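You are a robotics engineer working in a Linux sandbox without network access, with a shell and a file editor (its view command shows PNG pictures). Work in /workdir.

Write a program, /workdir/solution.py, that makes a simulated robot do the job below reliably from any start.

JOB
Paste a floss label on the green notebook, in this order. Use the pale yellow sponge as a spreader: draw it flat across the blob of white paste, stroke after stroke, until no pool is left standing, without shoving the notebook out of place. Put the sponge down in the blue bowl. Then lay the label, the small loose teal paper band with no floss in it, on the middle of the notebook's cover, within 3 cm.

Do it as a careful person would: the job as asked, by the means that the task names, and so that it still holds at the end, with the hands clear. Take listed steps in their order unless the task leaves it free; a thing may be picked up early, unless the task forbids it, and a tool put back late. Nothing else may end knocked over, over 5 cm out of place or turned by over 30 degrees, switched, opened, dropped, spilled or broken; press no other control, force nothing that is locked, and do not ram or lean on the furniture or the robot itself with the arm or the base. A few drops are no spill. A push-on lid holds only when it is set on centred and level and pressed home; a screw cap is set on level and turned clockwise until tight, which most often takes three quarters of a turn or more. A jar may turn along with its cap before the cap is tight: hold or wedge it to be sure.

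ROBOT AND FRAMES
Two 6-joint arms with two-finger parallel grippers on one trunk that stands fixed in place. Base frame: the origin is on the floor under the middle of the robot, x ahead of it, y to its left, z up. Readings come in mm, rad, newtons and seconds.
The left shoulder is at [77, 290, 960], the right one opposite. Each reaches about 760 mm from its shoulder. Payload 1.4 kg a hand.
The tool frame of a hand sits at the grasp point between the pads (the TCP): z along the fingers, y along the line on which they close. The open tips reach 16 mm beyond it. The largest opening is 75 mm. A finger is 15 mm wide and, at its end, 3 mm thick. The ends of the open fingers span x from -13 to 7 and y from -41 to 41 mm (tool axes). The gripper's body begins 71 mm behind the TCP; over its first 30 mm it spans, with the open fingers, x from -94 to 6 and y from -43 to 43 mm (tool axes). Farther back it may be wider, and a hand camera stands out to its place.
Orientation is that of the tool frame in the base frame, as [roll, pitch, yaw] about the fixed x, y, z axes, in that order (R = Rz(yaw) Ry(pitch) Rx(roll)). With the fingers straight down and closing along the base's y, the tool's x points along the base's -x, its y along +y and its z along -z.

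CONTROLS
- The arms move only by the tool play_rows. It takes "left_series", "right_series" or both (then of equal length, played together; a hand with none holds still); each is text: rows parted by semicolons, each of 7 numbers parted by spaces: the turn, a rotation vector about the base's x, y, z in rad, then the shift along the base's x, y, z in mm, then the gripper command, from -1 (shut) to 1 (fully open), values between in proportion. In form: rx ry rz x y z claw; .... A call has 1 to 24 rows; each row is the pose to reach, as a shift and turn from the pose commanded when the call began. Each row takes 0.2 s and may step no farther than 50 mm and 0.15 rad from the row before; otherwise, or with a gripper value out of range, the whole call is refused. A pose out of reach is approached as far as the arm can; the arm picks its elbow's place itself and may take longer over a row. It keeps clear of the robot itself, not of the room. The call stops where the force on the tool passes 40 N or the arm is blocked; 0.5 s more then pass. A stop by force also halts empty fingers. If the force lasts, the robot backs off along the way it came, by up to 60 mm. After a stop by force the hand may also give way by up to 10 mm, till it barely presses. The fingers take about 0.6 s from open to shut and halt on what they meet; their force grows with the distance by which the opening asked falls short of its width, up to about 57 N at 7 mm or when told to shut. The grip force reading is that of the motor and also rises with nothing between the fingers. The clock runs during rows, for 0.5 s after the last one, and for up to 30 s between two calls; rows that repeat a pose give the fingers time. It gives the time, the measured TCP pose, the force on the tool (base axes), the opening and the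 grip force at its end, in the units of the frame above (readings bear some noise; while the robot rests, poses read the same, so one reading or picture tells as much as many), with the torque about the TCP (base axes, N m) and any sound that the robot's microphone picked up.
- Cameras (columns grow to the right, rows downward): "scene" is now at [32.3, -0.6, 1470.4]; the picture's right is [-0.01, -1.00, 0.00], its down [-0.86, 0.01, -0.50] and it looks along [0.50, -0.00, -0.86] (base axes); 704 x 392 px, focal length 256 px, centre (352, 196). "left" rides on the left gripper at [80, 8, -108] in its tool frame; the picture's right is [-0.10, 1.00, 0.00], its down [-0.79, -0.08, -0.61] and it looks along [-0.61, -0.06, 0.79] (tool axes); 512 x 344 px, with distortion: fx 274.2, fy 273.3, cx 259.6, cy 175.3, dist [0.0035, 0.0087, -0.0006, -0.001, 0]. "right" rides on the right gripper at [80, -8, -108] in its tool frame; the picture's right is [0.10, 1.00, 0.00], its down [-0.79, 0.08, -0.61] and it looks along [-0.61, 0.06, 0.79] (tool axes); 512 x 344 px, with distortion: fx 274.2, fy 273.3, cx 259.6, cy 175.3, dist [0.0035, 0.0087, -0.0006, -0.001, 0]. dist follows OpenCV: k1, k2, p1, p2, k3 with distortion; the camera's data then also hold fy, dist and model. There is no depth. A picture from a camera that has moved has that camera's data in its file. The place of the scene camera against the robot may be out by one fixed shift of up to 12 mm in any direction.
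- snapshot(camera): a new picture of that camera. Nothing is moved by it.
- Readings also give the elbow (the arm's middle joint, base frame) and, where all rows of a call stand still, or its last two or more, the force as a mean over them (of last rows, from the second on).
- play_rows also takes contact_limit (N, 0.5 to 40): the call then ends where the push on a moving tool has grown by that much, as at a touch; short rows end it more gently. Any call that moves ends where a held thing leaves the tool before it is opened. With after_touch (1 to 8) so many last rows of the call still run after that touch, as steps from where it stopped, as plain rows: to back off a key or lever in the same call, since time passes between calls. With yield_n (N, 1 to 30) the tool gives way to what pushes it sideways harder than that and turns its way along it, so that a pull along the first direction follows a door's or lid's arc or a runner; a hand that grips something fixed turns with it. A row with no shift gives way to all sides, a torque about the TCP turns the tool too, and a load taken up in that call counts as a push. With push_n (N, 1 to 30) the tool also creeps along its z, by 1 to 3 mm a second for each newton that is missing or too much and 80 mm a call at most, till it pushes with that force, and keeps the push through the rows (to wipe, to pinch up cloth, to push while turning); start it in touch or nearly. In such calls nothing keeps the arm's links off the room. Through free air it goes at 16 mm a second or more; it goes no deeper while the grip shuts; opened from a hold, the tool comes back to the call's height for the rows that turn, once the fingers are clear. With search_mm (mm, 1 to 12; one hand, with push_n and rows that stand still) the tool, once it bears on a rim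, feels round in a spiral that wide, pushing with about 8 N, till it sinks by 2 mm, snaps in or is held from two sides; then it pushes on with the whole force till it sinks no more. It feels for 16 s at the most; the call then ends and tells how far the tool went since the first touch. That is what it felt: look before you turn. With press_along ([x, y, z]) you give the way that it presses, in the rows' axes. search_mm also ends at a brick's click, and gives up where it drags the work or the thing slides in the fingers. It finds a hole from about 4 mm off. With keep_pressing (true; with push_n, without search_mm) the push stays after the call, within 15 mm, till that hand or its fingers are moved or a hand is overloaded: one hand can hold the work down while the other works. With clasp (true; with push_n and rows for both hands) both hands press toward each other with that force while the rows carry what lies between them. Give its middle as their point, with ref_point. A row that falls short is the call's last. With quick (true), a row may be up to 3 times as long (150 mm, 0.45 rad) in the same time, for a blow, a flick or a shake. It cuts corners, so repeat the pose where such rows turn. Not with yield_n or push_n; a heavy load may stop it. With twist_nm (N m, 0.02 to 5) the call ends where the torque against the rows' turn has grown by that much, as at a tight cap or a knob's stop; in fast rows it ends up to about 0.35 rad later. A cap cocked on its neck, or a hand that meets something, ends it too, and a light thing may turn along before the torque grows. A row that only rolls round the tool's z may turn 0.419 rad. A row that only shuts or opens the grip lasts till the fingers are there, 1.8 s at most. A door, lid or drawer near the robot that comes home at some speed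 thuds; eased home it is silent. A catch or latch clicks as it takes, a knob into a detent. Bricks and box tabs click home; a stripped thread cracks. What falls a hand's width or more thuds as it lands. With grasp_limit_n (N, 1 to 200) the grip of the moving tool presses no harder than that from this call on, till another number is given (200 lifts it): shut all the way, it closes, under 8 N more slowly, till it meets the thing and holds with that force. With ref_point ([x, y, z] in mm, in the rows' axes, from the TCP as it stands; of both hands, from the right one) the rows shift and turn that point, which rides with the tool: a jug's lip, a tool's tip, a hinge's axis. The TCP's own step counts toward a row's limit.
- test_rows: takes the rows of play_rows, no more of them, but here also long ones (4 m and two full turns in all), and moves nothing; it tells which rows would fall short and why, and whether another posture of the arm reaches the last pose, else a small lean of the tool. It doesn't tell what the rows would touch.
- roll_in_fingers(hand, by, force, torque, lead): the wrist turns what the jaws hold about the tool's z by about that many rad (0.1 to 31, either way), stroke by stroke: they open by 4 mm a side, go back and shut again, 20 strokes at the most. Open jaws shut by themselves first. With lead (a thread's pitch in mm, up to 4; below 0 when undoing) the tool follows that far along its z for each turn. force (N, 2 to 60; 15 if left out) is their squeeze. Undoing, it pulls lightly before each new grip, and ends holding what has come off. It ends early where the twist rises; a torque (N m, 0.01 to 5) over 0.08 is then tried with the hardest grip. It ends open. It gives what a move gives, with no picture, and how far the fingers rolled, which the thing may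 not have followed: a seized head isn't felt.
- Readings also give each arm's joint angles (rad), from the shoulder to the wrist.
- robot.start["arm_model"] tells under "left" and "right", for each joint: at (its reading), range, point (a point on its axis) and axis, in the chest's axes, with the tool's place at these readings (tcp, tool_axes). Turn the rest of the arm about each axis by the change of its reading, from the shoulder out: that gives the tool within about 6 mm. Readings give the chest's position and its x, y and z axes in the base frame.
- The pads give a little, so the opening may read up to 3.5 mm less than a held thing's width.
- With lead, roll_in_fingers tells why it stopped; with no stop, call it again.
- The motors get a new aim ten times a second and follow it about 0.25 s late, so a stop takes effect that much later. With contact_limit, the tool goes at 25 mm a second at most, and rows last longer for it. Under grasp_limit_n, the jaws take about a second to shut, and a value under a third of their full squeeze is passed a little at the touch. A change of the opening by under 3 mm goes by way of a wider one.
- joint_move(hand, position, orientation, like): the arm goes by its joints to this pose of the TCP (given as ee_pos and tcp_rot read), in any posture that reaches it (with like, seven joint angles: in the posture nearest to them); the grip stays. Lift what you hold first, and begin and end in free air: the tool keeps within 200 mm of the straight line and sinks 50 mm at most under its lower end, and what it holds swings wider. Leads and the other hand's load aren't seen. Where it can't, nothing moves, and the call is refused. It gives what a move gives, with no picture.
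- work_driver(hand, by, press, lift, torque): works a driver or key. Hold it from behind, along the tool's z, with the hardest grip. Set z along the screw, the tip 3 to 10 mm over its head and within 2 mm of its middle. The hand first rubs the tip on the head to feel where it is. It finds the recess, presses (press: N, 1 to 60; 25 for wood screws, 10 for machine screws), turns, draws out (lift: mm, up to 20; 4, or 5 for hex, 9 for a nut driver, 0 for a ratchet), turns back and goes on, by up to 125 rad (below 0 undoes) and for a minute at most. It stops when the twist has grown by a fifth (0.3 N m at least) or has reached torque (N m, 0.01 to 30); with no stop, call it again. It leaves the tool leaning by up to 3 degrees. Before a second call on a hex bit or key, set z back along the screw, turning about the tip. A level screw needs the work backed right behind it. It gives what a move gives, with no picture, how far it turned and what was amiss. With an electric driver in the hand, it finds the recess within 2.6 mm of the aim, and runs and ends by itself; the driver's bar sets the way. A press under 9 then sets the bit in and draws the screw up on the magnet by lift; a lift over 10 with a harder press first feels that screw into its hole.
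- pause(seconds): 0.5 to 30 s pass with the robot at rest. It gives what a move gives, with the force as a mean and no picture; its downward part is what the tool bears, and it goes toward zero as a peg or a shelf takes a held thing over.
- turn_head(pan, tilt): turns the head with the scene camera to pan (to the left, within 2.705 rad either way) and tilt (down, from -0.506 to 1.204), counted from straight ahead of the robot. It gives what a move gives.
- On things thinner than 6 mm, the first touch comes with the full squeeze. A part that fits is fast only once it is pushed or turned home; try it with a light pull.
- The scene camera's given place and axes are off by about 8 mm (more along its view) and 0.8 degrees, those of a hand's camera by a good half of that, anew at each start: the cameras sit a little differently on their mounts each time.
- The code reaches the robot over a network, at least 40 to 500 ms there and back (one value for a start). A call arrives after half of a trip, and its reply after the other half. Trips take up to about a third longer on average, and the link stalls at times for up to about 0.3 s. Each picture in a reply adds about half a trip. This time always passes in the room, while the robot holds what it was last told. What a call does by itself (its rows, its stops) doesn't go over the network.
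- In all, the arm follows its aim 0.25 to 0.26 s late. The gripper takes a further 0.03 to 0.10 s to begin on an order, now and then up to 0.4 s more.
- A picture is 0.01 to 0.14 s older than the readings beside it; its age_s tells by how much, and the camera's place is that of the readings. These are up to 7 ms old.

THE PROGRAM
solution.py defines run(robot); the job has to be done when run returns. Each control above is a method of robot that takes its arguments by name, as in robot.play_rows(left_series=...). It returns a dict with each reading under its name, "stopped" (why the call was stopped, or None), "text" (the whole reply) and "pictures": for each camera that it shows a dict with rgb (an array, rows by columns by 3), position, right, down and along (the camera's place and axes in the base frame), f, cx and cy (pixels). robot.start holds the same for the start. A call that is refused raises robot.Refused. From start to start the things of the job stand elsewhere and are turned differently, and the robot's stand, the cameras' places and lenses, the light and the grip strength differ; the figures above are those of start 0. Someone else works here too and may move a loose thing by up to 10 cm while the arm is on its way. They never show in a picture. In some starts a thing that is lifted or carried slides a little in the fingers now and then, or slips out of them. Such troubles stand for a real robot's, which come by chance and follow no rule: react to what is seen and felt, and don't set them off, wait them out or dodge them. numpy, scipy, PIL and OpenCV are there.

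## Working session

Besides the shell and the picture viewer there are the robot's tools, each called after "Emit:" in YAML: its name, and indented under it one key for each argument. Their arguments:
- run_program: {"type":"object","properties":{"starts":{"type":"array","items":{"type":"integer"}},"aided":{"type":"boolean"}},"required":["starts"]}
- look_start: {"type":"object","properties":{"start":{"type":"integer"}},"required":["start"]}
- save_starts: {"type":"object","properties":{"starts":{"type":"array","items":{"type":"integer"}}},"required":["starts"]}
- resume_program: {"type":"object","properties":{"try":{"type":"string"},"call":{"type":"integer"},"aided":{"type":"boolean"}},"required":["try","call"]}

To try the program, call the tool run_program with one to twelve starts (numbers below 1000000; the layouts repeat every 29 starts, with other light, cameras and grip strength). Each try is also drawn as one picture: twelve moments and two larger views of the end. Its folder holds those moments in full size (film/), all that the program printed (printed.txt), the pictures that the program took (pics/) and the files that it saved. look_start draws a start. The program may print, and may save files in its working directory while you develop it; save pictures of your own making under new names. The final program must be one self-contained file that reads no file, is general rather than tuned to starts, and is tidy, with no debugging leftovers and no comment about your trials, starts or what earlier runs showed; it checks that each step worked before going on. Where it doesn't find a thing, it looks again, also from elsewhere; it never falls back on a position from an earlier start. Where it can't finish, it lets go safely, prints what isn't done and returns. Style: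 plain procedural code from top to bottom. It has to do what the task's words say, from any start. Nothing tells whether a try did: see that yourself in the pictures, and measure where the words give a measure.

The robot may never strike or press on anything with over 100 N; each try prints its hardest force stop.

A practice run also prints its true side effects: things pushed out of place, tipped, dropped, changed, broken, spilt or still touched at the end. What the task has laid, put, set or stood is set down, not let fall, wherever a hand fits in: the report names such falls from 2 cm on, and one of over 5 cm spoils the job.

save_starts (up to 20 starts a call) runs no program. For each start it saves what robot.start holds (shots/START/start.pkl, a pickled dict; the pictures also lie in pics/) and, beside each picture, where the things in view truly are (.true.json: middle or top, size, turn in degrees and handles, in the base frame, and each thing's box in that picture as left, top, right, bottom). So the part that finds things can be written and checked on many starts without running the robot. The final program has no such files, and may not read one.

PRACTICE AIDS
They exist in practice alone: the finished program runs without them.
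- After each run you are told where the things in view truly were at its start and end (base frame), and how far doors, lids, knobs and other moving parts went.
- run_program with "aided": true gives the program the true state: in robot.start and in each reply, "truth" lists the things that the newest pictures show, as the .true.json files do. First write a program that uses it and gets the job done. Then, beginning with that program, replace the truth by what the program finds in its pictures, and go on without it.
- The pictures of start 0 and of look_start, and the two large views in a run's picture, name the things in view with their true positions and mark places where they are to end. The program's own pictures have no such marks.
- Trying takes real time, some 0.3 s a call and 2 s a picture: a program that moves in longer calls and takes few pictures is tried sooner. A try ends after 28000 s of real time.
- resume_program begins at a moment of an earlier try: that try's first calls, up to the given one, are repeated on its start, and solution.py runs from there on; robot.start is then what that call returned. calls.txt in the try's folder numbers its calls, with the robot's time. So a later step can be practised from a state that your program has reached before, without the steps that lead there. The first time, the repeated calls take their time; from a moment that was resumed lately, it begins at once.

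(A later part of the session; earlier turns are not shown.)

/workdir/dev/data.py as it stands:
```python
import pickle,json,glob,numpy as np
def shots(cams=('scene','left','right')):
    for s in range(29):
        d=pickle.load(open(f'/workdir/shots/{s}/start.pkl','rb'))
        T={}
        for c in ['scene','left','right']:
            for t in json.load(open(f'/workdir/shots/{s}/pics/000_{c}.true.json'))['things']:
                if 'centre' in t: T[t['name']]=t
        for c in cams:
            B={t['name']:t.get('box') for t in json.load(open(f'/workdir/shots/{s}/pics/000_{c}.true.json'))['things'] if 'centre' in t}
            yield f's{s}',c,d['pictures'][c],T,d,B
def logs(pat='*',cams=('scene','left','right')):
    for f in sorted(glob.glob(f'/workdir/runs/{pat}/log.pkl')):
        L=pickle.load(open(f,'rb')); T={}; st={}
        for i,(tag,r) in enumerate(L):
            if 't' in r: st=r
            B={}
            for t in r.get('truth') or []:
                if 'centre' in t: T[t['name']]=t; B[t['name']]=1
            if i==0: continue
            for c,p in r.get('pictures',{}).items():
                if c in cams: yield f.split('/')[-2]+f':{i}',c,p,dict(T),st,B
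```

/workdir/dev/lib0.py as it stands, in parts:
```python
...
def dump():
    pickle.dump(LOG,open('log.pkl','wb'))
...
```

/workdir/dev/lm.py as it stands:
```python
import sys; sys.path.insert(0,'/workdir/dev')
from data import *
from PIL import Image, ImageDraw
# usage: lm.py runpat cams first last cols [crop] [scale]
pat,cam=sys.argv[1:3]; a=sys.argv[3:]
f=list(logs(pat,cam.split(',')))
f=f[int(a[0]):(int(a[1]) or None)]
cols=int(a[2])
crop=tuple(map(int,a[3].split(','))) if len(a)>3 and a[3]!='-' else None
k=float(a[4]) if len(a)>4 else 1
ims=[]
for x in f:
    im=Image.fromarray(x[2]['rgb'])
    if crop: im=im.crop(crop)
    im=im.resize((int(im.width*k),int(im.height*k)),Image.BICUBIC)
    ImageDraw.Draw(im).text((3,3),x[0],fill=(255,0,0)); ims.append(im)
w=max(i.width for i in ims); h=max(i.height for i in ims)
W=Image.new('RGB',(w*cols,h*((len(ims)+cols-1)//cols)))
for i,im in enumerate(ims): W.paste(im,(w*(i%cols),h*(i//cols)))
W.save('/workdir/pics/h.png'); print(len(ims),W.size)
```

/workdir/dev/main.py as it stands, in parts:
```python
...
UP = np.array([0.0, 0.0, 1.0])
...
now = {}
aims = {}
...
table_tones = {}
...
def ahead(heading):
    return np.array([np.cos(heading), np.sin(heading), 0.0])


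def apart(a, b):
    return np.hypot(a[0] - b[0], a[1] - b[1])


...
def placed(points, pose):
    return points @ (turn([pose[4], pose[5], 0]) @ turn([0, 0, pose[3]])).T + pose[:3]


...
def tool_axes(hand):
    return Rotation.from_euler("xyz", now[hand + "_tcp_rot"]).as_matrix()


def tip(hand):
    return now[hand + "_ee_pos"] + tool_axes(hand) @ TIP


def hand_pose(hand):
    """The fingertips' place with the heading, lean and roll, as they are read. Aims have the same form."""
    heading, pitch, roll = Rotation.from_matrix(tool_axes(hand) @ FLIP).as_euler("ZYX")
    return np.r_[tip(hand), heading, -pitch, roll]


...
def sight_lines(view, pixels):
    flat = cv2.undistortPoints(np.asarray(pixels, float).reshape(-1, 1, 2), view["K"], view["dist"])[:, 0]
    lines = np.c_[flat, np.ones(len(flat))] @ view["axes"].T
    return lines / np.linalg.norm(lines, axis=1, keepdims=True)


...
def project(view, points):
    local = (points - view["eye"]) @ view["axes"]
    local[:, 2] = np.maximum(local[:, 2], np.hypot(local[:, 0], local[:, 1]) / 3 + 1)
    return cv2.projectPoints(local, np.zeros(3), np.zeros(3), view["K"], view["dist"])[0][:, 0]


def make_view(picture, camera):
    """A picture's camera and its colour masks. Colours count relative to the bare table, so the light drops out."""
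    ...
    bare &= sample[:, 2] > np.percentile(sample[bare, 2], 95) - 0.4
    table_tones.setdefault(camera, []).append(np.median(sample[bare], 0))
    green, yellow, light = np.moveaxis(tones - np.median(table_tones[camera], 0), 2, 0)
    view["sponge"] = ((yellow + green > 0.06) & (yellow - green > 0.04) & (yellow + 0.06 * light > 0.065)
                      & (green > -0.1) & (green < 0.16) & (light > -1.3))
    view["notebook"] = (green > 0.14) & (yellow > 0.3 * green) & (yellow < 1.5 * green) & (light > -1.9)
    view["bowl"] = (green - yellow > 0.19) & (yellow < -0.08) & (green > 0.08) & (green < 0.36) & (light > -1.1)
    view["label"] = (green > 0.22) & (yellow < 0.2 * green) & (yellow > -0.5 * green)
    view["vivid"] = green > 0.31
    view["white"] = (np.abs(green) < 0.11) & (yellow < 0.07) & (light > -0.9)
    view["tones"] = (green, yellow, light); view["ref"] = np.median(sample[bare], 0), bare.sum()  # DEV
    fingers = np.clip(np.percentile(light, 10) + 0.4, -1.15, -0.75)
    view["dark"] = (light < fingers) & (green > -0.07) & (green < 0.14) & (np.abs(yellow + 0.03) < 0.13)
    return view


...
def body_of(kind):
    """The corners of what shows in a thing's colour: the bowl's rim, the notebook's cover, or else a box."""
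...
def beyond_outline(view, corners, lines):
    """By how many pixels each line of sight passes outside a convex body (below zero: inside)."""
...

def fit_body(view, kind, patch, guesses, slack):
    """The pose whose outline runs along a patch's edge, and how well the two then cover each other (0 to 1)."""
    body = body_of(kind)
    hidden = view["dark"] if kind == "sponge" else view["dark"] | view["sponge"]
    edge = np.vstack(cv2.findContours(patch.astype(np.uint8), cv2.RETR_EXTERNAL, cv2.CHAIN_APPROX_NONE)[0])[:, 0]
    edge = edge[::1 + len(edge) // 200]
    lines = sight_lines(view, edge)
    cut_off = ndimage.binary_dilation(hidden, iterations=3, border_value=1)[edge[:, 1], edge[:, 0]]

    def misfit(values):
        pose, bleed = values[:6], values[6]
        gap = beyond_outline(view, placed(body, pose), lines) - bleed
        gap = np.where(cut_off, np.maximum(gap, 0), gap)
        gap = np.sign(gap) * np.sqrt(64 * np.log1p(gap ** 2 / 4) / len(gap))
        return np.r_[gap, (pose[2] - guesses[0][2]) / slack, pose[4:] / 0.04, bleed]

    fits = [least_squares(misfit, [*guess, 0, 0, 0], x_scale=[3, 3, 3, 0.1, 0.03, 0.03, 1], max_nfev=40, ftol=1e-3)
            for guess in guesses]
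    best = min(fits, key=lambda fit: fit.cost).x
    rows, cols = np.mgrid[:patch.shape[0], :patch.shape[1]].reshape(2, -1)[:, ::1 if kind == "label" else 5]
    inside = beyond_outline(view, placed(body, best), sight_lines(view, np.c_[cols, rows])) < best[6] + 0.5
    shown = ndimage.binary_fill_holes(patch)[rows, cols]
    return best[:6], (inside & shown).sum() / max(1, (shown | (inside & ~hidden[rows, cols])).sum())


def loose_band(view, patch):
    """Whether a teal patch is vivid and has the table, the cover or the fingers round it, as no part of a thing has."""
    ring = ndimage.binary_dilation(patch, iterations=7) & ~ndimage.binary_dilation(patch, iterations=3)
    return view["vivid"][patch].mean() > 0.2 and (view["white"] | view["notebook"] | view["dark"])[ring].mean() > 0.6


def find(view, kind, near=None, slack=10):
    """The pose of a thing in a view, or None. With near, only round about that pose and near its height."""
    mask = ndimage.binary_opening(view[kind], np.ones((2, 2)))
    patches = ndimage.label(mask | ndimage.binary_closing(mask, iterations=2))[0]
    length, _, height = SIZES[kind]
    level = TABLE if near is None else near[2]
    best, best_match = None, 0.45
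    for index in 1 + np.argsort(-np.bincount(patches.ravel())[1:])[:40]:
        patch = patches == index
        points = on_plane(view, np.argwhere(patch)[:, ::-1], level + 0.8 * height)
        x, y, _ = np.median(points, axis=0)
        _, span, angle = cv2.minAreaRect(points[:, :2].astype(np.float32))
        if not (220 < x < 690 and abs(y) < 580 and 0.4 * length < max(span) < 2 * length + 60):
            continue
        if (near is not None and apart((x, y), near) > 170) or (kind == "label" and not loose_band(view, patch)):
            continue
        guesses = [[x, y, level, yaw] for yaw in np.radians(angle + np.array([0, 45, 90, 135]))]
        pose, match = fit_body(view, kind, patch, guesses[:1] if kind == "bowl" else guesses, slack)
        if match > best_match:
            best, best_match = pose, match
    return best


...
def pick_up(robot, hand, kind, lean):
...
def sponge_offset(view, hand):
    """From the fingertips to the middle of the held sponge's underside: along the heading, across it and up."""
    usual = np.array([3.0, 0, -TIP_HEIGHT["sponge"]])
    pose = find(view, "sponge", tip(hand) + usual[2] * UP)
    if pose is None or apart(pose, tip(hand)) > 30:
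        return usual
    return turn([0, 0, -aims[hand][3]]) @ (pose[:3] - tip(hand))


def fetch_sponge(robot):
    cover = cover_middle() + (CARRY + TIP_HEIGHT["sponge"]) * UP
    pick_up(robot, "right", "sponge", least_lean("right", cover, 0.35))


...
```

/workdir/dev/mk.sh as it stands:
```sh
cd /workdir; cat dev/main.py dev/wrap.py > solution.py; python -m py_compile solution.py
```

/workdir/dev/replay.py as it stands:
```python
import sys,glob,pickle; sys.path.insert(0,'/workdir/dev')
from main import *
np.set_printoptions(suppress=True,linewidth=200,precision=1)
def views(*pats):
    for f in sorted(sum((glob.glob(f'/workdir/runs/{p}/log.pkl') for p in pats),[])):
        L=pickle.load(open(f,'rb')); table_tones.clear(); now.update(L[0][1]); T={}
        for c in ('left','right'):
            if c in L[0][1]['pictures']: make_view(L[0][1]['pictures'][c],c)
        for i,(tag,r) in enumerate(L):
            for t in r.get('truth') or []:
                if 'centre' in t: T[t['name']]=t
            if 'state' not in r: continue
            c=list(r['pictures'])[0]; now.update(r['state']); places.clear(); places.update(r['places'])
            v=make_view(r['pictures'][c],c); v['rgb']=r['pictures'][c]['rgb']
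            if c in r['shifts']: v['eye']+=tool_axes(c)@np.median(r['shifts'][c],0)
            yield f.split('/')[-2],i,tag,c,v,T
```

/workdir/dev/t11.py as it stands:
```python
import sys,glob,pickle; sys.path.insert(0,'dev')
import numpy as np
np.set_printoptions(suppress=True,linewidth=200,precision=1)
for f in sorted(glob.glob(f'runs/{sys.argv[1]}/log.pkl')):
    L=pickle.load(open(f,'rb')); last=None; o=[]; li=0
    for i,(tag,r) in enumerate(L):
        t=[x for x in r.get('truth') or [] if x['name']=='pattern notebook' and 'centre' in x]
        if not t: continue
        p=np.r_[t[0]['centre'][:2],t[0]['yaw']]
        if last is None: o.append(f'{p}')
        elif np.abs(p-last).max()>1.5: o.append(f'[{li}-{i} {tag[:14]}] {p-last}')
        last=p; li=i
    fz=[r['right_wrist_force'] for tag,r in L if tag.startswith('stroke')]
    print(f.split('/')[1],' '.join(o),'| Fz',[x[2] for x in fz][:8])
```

```bash
cd /workdir; cat > dev/o.sh <<'E'
cut -c1-170 /workdir/runs/$1/out.txt | sed 's/touch_down/td/g; s/spread_paste/sp/g; s/straddle/st/; s/<fetch_sponge[<a-z_]*//; s/hover_at_cover/hov/; s/  */ /g; s/snapshot {.camera.: /snap /; s/ *\[ */[/g; s/ *\]/]/g; s/\.\([] ]\)/\1/g; s/set_height/sh/; s/\.0\([],]\)/\1/g; s/<pick_up[<a-z_]*//'
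E
python dev/t11.py '019*'; sh dev/o.sh 019_start23 | grep -v " sh<" | sed -n 1,45p; python dev/lm.py 019_start23 right 3 9 3 - 0.9
```

```text
019_start10 [440.   0.   0.] | Fz []
019_start12 [440.  50.   0.] | Fz []
019_start14 [540.   0.   0.] | Fz []
019_start16 [540.  50.   0.] | Fz []
019_start20 [490. 100.   0.] | Fz []
019_start22 [490.   0.   0.] | Fz []
019_start23 [481.  18. 102.] | Fz []
019_start28 [437. 111. -83.] | Fz []
 locate_camera[[1.2, -1.1, 0.8]]
 locate_camera[]
 1 t4 l go<park[247.5 480.5 995.3][29 0 -0] lag[2 1 0] q 1.538 Fz 3.3 g 75.0 0.2 
 2 t7 r go<park[247.8 -483.4 992.9][-28 0 -0] lag[3 -3 -2] q 1.541 Fz -1.7 g 75.2 0.1 
 3 turn_head {'pan': 0, 'tilt': 1.0} survey<sp
 4 snap 'scene'} look<survey<sp
 find notebook[464.2 26.5 760 192.9 0.1 -0.3] m[0.99] true[481, 18, 766] 102.0
 find sponge[424.4 -114.1 759.7 2.1 0.2 0] m[0.96, 0.04] true[437, -120, 774] None
 find bowl[377.4 -327.3 760.4 5.1 -0.2 0.3] m[0.99] true[389, -332, 788] 178.0
 grip_attitude[2.1 20.1]
 5 t14 r go<st[383.6 -115.1 868.2][2 -20 0] lag[0 1 5] q 1.854 Fz 1.4 g 75.2 0.0 
 6 snap 'right'} look<st
 locate_camera[[-1, -0.4, 0.4]]
 find sponge[439.4 -107.1 771.3 2.5 0.2 -0.6] m[0.99] true[437, -120, 774] None
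 grip_attitude[2.5 20.1]
 7 t16 r go<st[413.1 -108.6 828.6][2 -20 0] lag[-3 0 3] q 1.794 Fz 0.3 g 75.2 0.1 
 8 snap 'right'} look<st
 find sponge[436 -110.1 770.5 182.5 0.2 -0.9] m[0.99] true[437, -120, 774] None
 9 t18 r td<st[429.6 -110.8 784.7][2 -20 -0] lag[-3 -1 2] q 1.791 Fz 1.8 g 75.2 0.0 
 19 snap 'right'} look<st
 find sponge[432.9 -111.9 764.9 182.9 0.5 -2.1] m[0.98, 0.01] true[437, -120, 774] None
 20 t30 r sh[435.4 -108.8 765.1][2 -21 0] lag[2 1 -1] q 1.799 Fz -0.5 g 75.2 0.0 
 21 t31 r sh[433.9 -109.8 765.5][2 -20 0] lag[1 0 -4] q 1.799 Fz -1.6 g 75.2 0.0 
 22 t32 r sh[430 -112 765.6][2 -19 -0] lag[-3 -2 -7] q 1.798 Fz -2.3 g 75.2 0.1 
 23 t33 r sh[429.4 -112 767.9][2 -19 -0] lag[-4 -2 -7] q 1.796 Fz -3.4 g 75.2 0.0 
 24 t34 r sh[429.2 -112.4 771.6][2 -19 -0] lag[-4 -2 -7] q 1.794 Fz -2.7 g 75.2 0.1 
 25 t35 r sh[431.4 -111.1 771][2 -20 -0] lag[-2 -1 0] q 1.796 Fz 0.7 g 75.2 0.3 
 26 t38 r set_gap[431.8 -110.6 771.1][3 -20 -0] lag[-1 0 0] q 1.794 Fz 0.9 g 39.9 3.3 
 27 t40 r set_gap[431.8 -110.6 771.1][3 -20 -0] lag[-1 0 0] q 1.794 Fz 1.1 g 39.9 3.5 
 28 t41 r go<rise[428.6 -111.5 807.5][3 -19 -1] lag[-4 -1 -6] q 1.744 Fz -1.6 g 39.9 2.9 
 29 t43 r go<hov[505.2 -32.1 817.9][31 -21 -0] lag[1 -1 6] q 1.098 Fz 0.4 g 39.9 3.2 
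 30 snap 'right'} look<hov<sp
 find notebook[490.9 37.8 762.4 198.6 0.8 -0.9] m[0.89] true[481, 18, 766] 102.0
 31 t45 r go<hov[530.3 -18.6 818.6][31 -24 -0] lag[0 1 4] q 0.96 Fz -1.0 g 39.9 3.4 
 32 snap 'right'} look<hov<sp
 find notebook[543.4 48.5 764.5 197.2 0.5 -1.2] m[0.92] true[481, 18, 766] 102.0
 33 t47 r go<hov[578.4 -10.4 822.4][29 -34 -0] lag[-3 0 6] q 0.96 Fz -0.1 g 39.9 2.9 
 34 snap 'right'} look<hov<sp
 find notebook[526.1 2.9 764.5 106.7 1.9 -1.1] m[0.65] true[481, 18, 766] 102.0
 35 t49 r go<hov[557.8 -57.3 812.8][26 -25 -0] lag[-3 1 -4] q 0.951 Fz -1.6 g 39.9 3.0 
 36 snap 'right'} look<hov<sp
 find notebook[540.5 14 759.7 113 0.9 0.8] m[0.58] true[481, 18, 766] 102.0
 37 t51 r go<hov[573.8 -48.6 819.1][26 -29 -0] lag[-1 -2 7] q 0.941 Fz 0.7 g 39.9 3.2 
 38 snap 'right'} look<hov<sp
 find notebook[557.7 58.7 741 112.8 0 2.3] m[0.7] true[481, 18, 766] 102.0
6 (1380, 618)
```

View /workdir/pics/h.png

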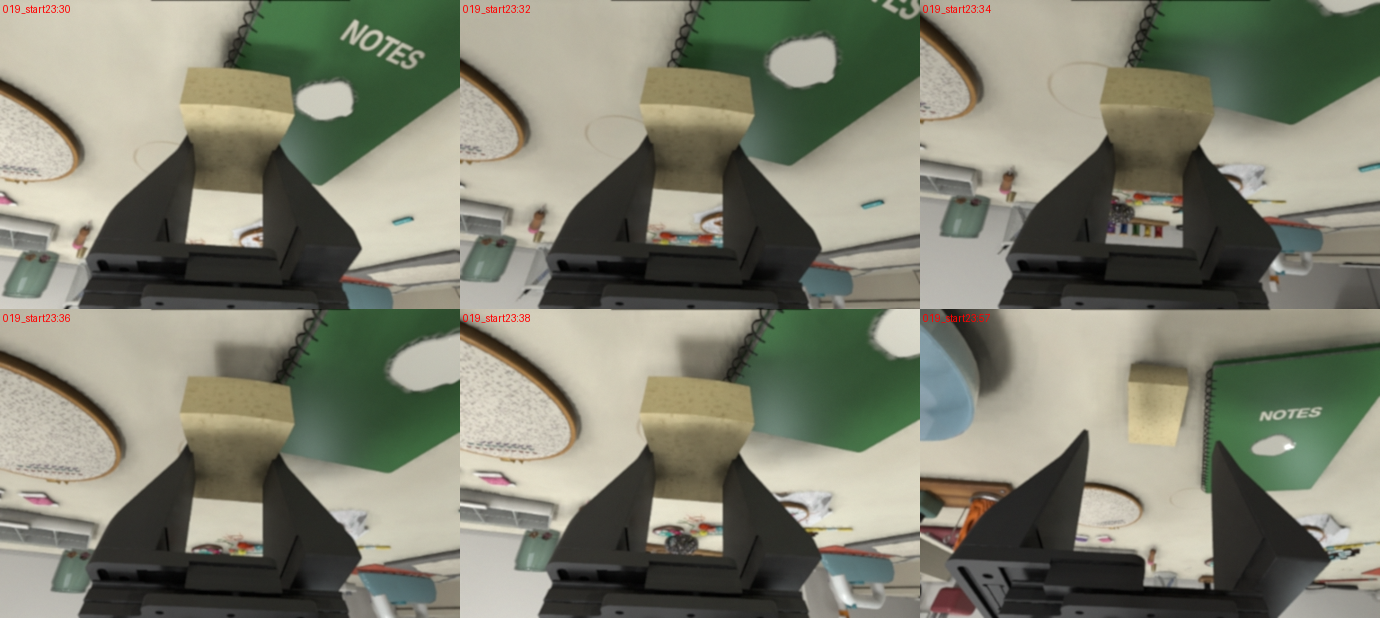

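```bash
cd /workdir; cat > dev/t23.py <<'E'
from replay import *
import main,time
M=[]; _f=main.fit_body
def fb(*a):
    r=_f(*a); M.append(r[1]); return r
main.fit_body=fb
rng=np.random.default_rng(0)
try: V=pickle.load(open('/tmp/nbviews.pkl','rb'))
except Exception:
    V=[]
    for f in sorted(sum((glob.glob(f'/workdir/runs/{p}/log.pkl') for p in ('010*','012*','017*','019*','02*')),[])):
        L=pickle.load(open(f,'rb')); T={}; n=0
        for i,(tag,r) in enumerate(L):
            for t in r.get('truth') or []:
                if 'centre' in t: T[t['name']]=t
            if 'state' in r and ('hover' in tag or tag=='look<spread_paste'):
                c=list(r['pictures'])[0]
                if c=='scene' or r['state'][c+'_joint angles'][3]<.75: continue
                n+=1
                if n<9: V.append((f.split('/')[-2],i,c,r,dict(T),L[0][1]['pictures'][c]))
    pickle.dump(V,open('/tmp/nbviews.pkl','wb'))
E_=[];t0=time.time()
for run,i,c,r,T,p0 in V:
    table_tones.clear(); now.update(r['state']); make_view(p0,c); v=make_view(r['pictures'][c],c)
    if c in r['shifts']: v['eye']+=tool_axes(c)@np.median(r['shifts'][c],0)
    held=T['dabbing sponge' if c=='right' else 'empty skein band']['centre']
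    t=T['pattern notebook']; yaw=np.radians(t['yaw']+90)
    true=np.array(t['centre'][:2])+3.5*ahead(yaw-np.pi/2)[:2]
    if c=='right':
        s=find(v,'sponge',np.r_[tip(c)-8*UP,hand_pose(c)[3],0,0]); off=(s[:2] if s is not None else tip(c)[:2])-held[:2]
    else: off=tip(c)[:2]+3*ahead(hand_pose(c)[3])[:2]-held[:2]
    es=[]
    for d,dy in ((20,.08),(90,.4)):
        prior=np.r_[true+off+d*ahead(rng.uniform(0,7))[:2],762,yaw+dy*rng.choice([-1,1]),0,0]
        M.clear(); p=find(v,'notebook',prior)
        es.append(999 if p is None else apart(p,true+off))
    E_.append(es+[max(M or [0])])
    if max(es)>10: print(run,i,c,np.array(es),np.round(max(M or [0]),2))
print(len(E_),np.percentile(E_,[5,50,90,100],axis=0).round(2).tolist(),time.time()-t0)
E
cd dev; python t23.py
```

```text
012_start14 147 left [10.6 10.6] 0.97
012_start2 43 right [11.7 11.7] 0.94
012_start2 57 right [10.4 10.4] 0.89
012_start5 28 right [37.3 37.3] 0.87
012_start6 30 right [10.3 10.3] 0.79
012_start6 41 right [10.8 10.8] 0.94
012_start6 96 left [54.2 54.2] 0.66
012_start6 182 left [13.6 13.6] 0.93
012_start6 189 left [19.6 19.6] 0.99
012_start7 60 right [11.2 11.2] 1.0
017_start17 28 right [12.2 12.2] 0.87
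017_start2 29 right [10.4 10.4] 0.7
017_start6 67 right [10.5 10.5] 0.87
017_start7 51 right [10.3 10.3] 0.99
019_start12 29 right [11.8 11.8] 0.99
019_start12 47 right [10.5 10.5] 0.99
019_start14 27 right [85.8 85.8] 0.78
019_start14 40 right [84. 84.] 0.88
019_start14 49 right [85.1 85.1] 0.82
019_start23 30 right [13.5 13.5] 0.89
019_start23 32 right [69. 69.] 0.92
019_start23 34 right [104.9 104.9] 0.78
019_start23 36 right [63.9 63.9] 0.59
019_start23 38 right [10.8 10.8] 0.81
019_start23 81 right [20.7 20.7] 0.88
019_start23 90 right [33.7 33.7] 0.94
019_start23 99 right [20.5 20.5] 0.98
019_start28 27 right [39.3 39.3] 0.98
019_start28 29 right [11.5 11.5] 0.99
019_start28 31 right [12. 12.] 0.99
019_start28 38 right [14.7 14.7] 0.93
019_start28 47 right [10.5 10.5] 0.99
115 [[1.31, 1.31, 0.78], [6.33, 6.33, 0.95], [20.15, 20.15, 0.99], [104.92, 104.92, 1.0]] 116.18014240264893
```

```bash
cd /workdir; python - <<'E'
s=open('dev/main.py').read()
a=s.index('def fit_body('); b=s.index('def loose_band(')
s=s[:a]+'''def fit_body(view, kind, patch, guesses, expected, slack):
    """The pose whose outline runs along a patch's edge, and how well the two then cover each other (0 to 1).

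    What the edge leaves open stays as expected. Where the patch is cut off, the thing may reach on unseen.
    """
    body = body_of(kind)
    hidden = view["dark"] if kind == "sponge" else view["dark"] | view["sponge"]
    if kind == "notebook":
        hidden = hidden | ndimage.binary_opening(view["gleam"], np.ones((5, 5)))
    edge = np.vstack(cv2.findContours(patch.astype(np.uint8), cv2.RETR_EXTERNAL, cv2.CHAIN_APPROX_NONE)[0])[:, 0]
    edge = edge[::1 + len(edge) // 200]
    lines = sight_lines(view, edge)
    cut_off = ndimage.binary_dilation(hidden, iterations=3, border_value=1)[edge[:, 1], edge[:, 0]]

    def misfit(values):
        pose, bleed = values[:6], values[6]
        gap = beyond_outline(view, placed(body, pose), lines) - bleed
        gap = np.where(cut_off, np.maximum(gap, 0), gap)
        gap = np.sign(gap) * np.sqrt(64 * np.log1p(gap ** 2 / 4) / len(gap))
        return np.r_[gap, (pose[:3] - expected[:3]) / [40, 40, slack], pose[4:] / 0.04, bleed]

    fits = [least_squares(misfit, [*guess, 0, 0, 0], x_scale=[3, 3, 3, 0.1, 0.03, 0.03, 1], max_nfev=40, ftol=1e-3)
            for guess in guesses]
    best = min(fits, key=lambda fit: fit.cost).x
    rows, cols = np.mgrid[:patch.shape[0], :patch.shape[1]].reshape(2, -1)[:, ::1 if kind == "label" else 5]
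    inside = beyond_outline(view, placed(body, best), sight_lines(view, np.c_[cols, rows])) < best[6] + 0.5
    shown = ndimage.binary_fill_holes(patch)[rows, cols]
    return best[:6], (inside & shown).sum() / max(1, (shown | (inside & ~hidden[rows, cols])).sum())


'''+s[b:]
s=s.replace('''        pose, match = fit_body(view, kind, patch, guesses[:1] if kind == "bowl" else guesses, slack)
''','''        guesses = guesses[:1] if kind == "bowl" else guesses
        if near is not None:
            guesses += [np.r_[near[:3] + shift * ahead(near[3]), near[3]] for shift in (0, -length / 5, length / 5)]
        pose, match = fit_body(view, kind, patch, guesses, guesses[0] if near is None else near, slack)
''')
s=s.replace('''    view["vivid"] =''','''    view["gleam"] = (green > 0.07) & ~view["notebook"]
    view["vivid"] =''')
s=s.replace('''find(view, "sponge", tip(hand) + usual[2] * UP)''','''find(view, "sponge", np.r_[tip(hand) + usual[2] * UP, aims[hand][3]])''')
open('dev/main.py','w').write(s)
E
nproc; cd dev; python t23.py
```

```text
2
012_start14 73 right [46.  81.7] 0.85
012_start14 147 left [10.6 10.6] 0.98
012_start2 43 right [12.7 11.5] 0.96
012_start2 57 right [11.2 11.7] 0.99
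012_start5 28 right [37.4 37. ] 0.91
012_start5 59 right [ 8.6 10.6] 0.99
012_start6 30 right [11.2 33.2] 0.84
012_start6 41 right [12.7 14.1] 0.96
012_start6 96 left [14.2 38.4] 0.59
012_start6 182 left [10.2 13.4] 0.94
012_start6 189 left [44.8 12.4] 0.99
012_start7 60 right [11.1 11.4] 1.0
017_start2 29 right [11.1 12.4] 0.84
017_start6 29 right [10.4 12.4] 0.94
017_start6 31 right [10.8  9.1] 0.92
017_start6 49 right [10.7 10. ] 0.99
017_start6 67 right [12.1 12.4] 0.99
017_start7 51 right [10.5 10.4] 0.99
019_start12 29 right [12.4 13. ] 0.99
019_start12 47 right [11.2 11.2] 0.99
019_start14 27 right [77.8 80.9] 0.82
019_start14 40 right [ 2.2 83.6] 0.95
019_start22 28 right [ 5.3 33.1] 0.93
019_start23 30 right [18.8 23.7] 0.92
019_start23 32 right [68.9 69.3] 0.95
019_start23 34 right [103. 103.] 0.84
019_start23 36 right [66.8 68.5] 0.58
019_start23 38 right [ 82.5 104.1] 0.84
019_start23 81 right [18.1  9.1] 0.91
019_start23 90 right [31.9 19.4] 0.93
019_start23 99 right [16.5  9.2] 0.99
019_start28 27 right [12.7 10.9] 0.99
019_start28 29 right [11.8  8.8] 0.99
019_start28 31 right [12.2 63.2] 0.96
019_start28 38 right [14.3 16. ] 0.93
019_start28 47 right [10.  10.1] 0.99
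115 [[1.13, 1.2, 0.84], [6.43, 7.18, 0.98], [15.64, 29.35, 0.99], [103.01, 104.07, 1.0]] 163.85597562789917
```

```bash
cd /workdir; cat > dev/t24.py <<'E'
from replay import *
from PIL import Image
V=pickle.load(open('/tmp/nbviews.pkl','rb')); ims=[]
for run,i,c,r,T,p0 in V:
    if f'{run}:{i}' not in sys.argv[1:]: continue
    table_tones.clear(); now.update(r['state']); make_view(p0,c); v=make_view(r['pictures'][c],c)
    if c in r['shifts']: v['eye']+=tool_axes(c)@np.median(r['shifts'][c],0)
    t=T['pattern notebook']; yaw=np.radians(t['yaw']+90); held=T['dabbing sponge' if c=='right' else 'empty skein band']['centre']
    true=np.array(t['centre'][:2])+3.5*ahead(yaw-np.pi/2)[:2]+tip(c)[:2]+3*ahead(hand_pose(c)[3])[:2]-held[:2]
    prior=np.r_[true,762,yaw,0,0]; p=find(v,'notebook',prior); print(run,i,prior,p)
    a=r['pictures'][c]['rgb'].copy(); a[v['notebook']]=(0,160,0); a[v['gleam']]=(0,200,255); a[v['dark']]=(90,0,90); a[v['sponge']]=(255,200,0)
    for q,col in ((prior,(0,0,255)),(p,(255,0,0))):
        B=placed(body_of('notebook'),q)[[0,1,3,2,0]]
        P=np.vstack([np.linspace(B[k],B[k+1],30) for k in range(4)])
        cv2.polylines(a,[project(v,P).clip(-2000,2000).astype(np.int32)],False,col,1)
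    ims.append(a[:260])
while len(ims)%3: ims.append(ims[0]*0)
Image.fromarray(np.vstack([np.hstack(ims[k:k+3]) for k in range(0,len(ims),3)])).save('../pics/h.png')
E
cd dev; python t24.py 019_start23:32 019_start23:90 019_start14:27 012_start5:28 019_start28:31 019_start22:28
```

```text
012_start5 28 [460.2   5.4 762.    4.6   0.    0. ] [501.3  11.5 765.5   2.1  -0.   -0. ]
019_start14 27 [540.6 -10.2 762.    1.6   0.    0. ] [524.6  65.2 733.3  -0.1  -0.1   0. ]
019_start22 28 [482.8   6.9 762.    1.6   0.    0. ] [494.6   8.8 768.9   1.6   0.   -0. ]
019_start23 32 [478.1  32.3 762.    3.4   0.    0. ] [543.4  48.7 764.6   3.4   0.   -0. ]
019_start23 90 [475.2  34.  762.    3.4   0.    0. ] [443.8  25.1 761.3   3.5   0.   -0. ]
019_start28 31 [438.7 113.  762.    0.1   0.    0. ] [445.2 116.2 756.1   0.2  -0.   -0. ]
```

View /workdir/pics/h.png

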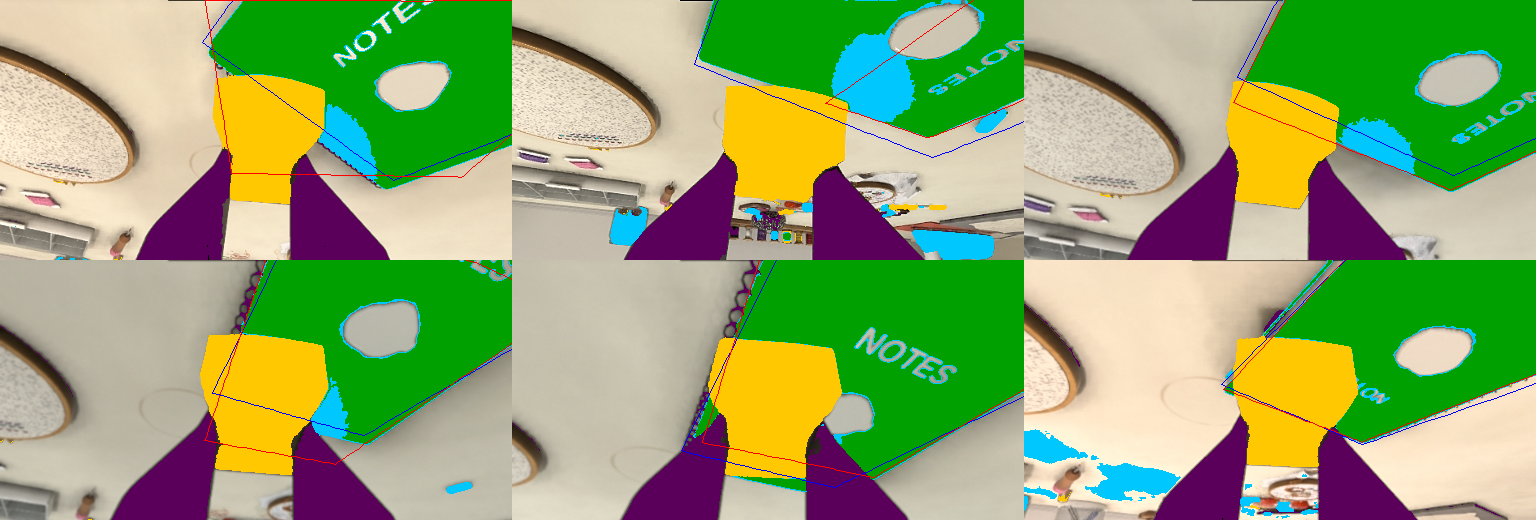

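```bash
cd /workdir; cp dev/main.py dev/main_v3.py; python - <<'E'
s=open('dev/main.py').read()
a=s.index('def fit_body('); b=s.index('def loose_band(')
s=s[:a]+'''def some_pixels(mask, count):
    pixels = np.argwhere(mask)[:, ::-1]
    return pixels[np.linspace(0, len(pixels) - 1, min(count, len(pixels))).astype(int)]


def fit_body(view, kind, patch, guesses, expected, slack):
    """The pose whose outline runs along a patch's edge, and how well the two then cover each other (0 to 1).

    Where the patch is cut off, the thing may reach on unseen; what that leaves open stays as expected.
    """
    body = body_of(kind)
    hidden = view["dark"] if kind == "sponge" else view["dark"] | view["sponge"]
    if kind == "notebook":
        hidden = hidden | ndimage.binary_opening(view["gleam"], np.ones((5, 5)))
    corners = cv2.convexHull(cv2.findNonZero(patch.astype(np.uint8)))
    hull = cv2.fillConvexPoly(np.zeros(patch.shape, np.uint8), corners, 1) > 0
    cut_off = ndimage.binary_dilation(hidden, iterations=3, border_value=1)
    away = ndimage.distance_transform_edt(~hull)
    edge = some_pixels(hull & ~ndimage.binary_erosion(hull), 200)
    clear = some_pixels((away > 3) & (away < np.sqrt(hull.sum()) / 4 + 5) & ~cut_off & ~view[kind], 200)
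    lines = sight_lines(view, np.vstack([edge, clear]))
    open_end = (cut_off | ~ndimage.binary_dilation(patch, iterations=2))[edge[:, 1], edge[:, 0]]
    low = np.r_[np.where(open_end, 0, -np.inf), np.full(len(clear), -np.inf)]
    high = np.r_[np.full(len(edge), np.inf), np.zeros(len(clear))]

    def misfit(values, blur):
        pose, bleed = values[:6], values[6]
        gap = np.clip(beyond_outline(view, placed(body, pose), lines) - bleed, low, high)
        gap = np.sign(gap) * np.sqrt(64 * np.log1p((gap / blur) ** 2) / len(edge))
        return np.r_[gap, (pose[:3] - expected[:3]) / [40, 40, slack], pose[4:] / 0.04, bleed]

    def refine(values, blur):
        return least_squares(misfit, values, args=(blur,), x_scale=[3, 3, 3, 0.1, 0.03, 0.03, 1], max_nfev=25, ftol=1e-3)

    fits = [refine(refine([*guess, 0, 0, 0], 6).x, 2) for guess in guesses]
    best = min(fits, key=lambda fit: fit.cost).x
    cols, rows = some_pixels(~hidden & (away < np.sqrt(hull.sum())), 5000).T
    inside = beyond_outline(view, placed(body, best), sight_lines(view, np.c_[cols, rows])) < best[6] + 0.5
    shown = ndimage.binary_fill_holes(patch)[rows, cols]
    return best[:6], (inside & shown).sum() / max(1, (inside | shown).sum())


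'''+s[b:]
s=s.replace('''        guesses = guesses[:1] if kind == "bowl" else guesses
        if near is not None:
            guesses += [np.r_[near[:3] + shift * ahead(near[3]), near[3]] for shift in (0, -length / 5, length / 5)]
        pose, match = fit_body(view, kind, patch, guesses, guesses[0] if near is None else near, slack)
''','''        guesses = guesses[:1 if kind == "bowl" else 4] + ([] if near is None else [near[:4]])
        pose, match = fit_body(view, kind, patch, guesses, guesses[-1], slack)
''')
open('dev/main.py','w').write(s)
E
cd dev; python t23.py
```

```text
012_start14 147 left [11.4 11.3] 0.96
012_start2 28 right [10.8 10. ] 0.91
012_start2 43 right [13.8 13.7] 0.96
012_start2 57 right [11.7 12.3] 0.99
012_start5 33 right [ 9.8 13.3] 0.98
012_start5 46 right [ 9.6 10.2] 0.95
012_start6 30 right [13.9 42.3] 0.85
012_start6 41 right [15.2 15.3] 0.95
012_start6 96 left [15.1 38.8] 0.63
012_start6 189 left [44.9 12.1] 0.99
012_start7 30 right [10.  10.2] 0.99
012_start7 44 right [ 9.1 10.2] 0.95
012_start7 60 right [10.9 11.3] 0.99
017_start17 44 right [10.3 10.1] 0.93
017_start17 53 right [ 9.8 10.7] 0.99
017_start2 29 right [10.6 12.1] 0.83
017_start2 31 right [ 9.7 10.8] 0.93
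017_start2 50 right [ 9.1 10.1] 0.99
017_start2 90 left [ 3.8 72.6] 0.97
017_start6 29 right [12.7 12.9] 0.93
017_start6 31 right [12.4 10.7] 0.91
017_start6 49 right [11.6 10.9] 0.99
017_start6 67 right [11.7 12. ] 0.99
017_start7 51 right [10.5  9.9] 0.99
019_start12 29 right [12.9 13.5] 0.99
019_start12 38 right [10.6 10.8] 0.93
019_start12 47 right [12.4 12.4] 0.99
019_start14 27 right [41.8 61.6] 0.81
019_start14 40 right [ 1.  81.3] 0.95
019_start14 91 left [ 8.2 17.8] 0.97
019_start20 89 left [10.6 10.5] 0.98
019_start23 30 right [19.4 24.8] 0.9
019_start23 32 right [12.3 16.8] 0.98
019_start23 34 right [15.4 13.2] 0.95
019_start23 36 right [12.1 10. ] 0.84
019_start23 38 right [12.  11.8] 0.88
019_start23 81 right [16.8  9.8] 0.91
019_start23 90 right [20.5 20.6] 0.92
019_start28 27 right [12.6 10.8] 0.98
019_start28 29 right [12.2  9.2] 0.99
019_start28 31 right [13.2 64.7] 0.95
019_start28 38 right [15.4 16.9] 0.93
019_start28 47 right [10.8 10.9] 0.99
115 [[1.45, 1.46, 0.85], [6.85, 7.18, 0.98], [13.11, 14.65, 0.99], [44.87, 81.26, 0.99]] 167.1612241268158
```

```bash
cd /workdir; ls; ls dev; wc -l dev/main.py; cat dev/mk.sh; cat dev/o.sh
```

```text
__pycache__
dev
pics
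runs
shots
solution.py
start0
tab.py
am1.py
data.py
e1.py
e2.py
e3.py
e4.py
e5.py
e6.py
e7.py
kin.py
lib0.py
lib1.py
lm.py
main.py
main_v2.py
main_v3.py
mk.sh
mont.py
o.sh
replay.py
t1.py
t10.py
t11.py
t12.py
t13.py
t14.py
t15.py
t16.py
t17.py
t18.py
t19.py
t2.py
t20.py
t21.py
t22.py
t23.py
t24.py
t3.py
t4.py
t5.py
t6.py
t7.py
t8.py
t9.py
v1.py
vis0.py
wrap.py
658 dev/main.py
cd /workdir; cat dev/main.py dev/wrap.py > solution.py; python -m py_compile solution.py
cut -c1-170 /workdir/runs/$1/out.txt | sed 's/touch_down/td/g; s/spread_paste/sp/g; s/straddle/st/; s/<fetch_sponge[<a-z_]*//; s/hover_at_cover/hov/; s/  */ /g; s/snapshot {.camera.: /snap /; s/ *\[ */[/g; s/ *\]/]/g; s/\.\([] ]\)/\1/g; s/set_height/sh/; s/\.0\([],]\)/\1/g; s/<pick_up[<a-z_]*//'
```

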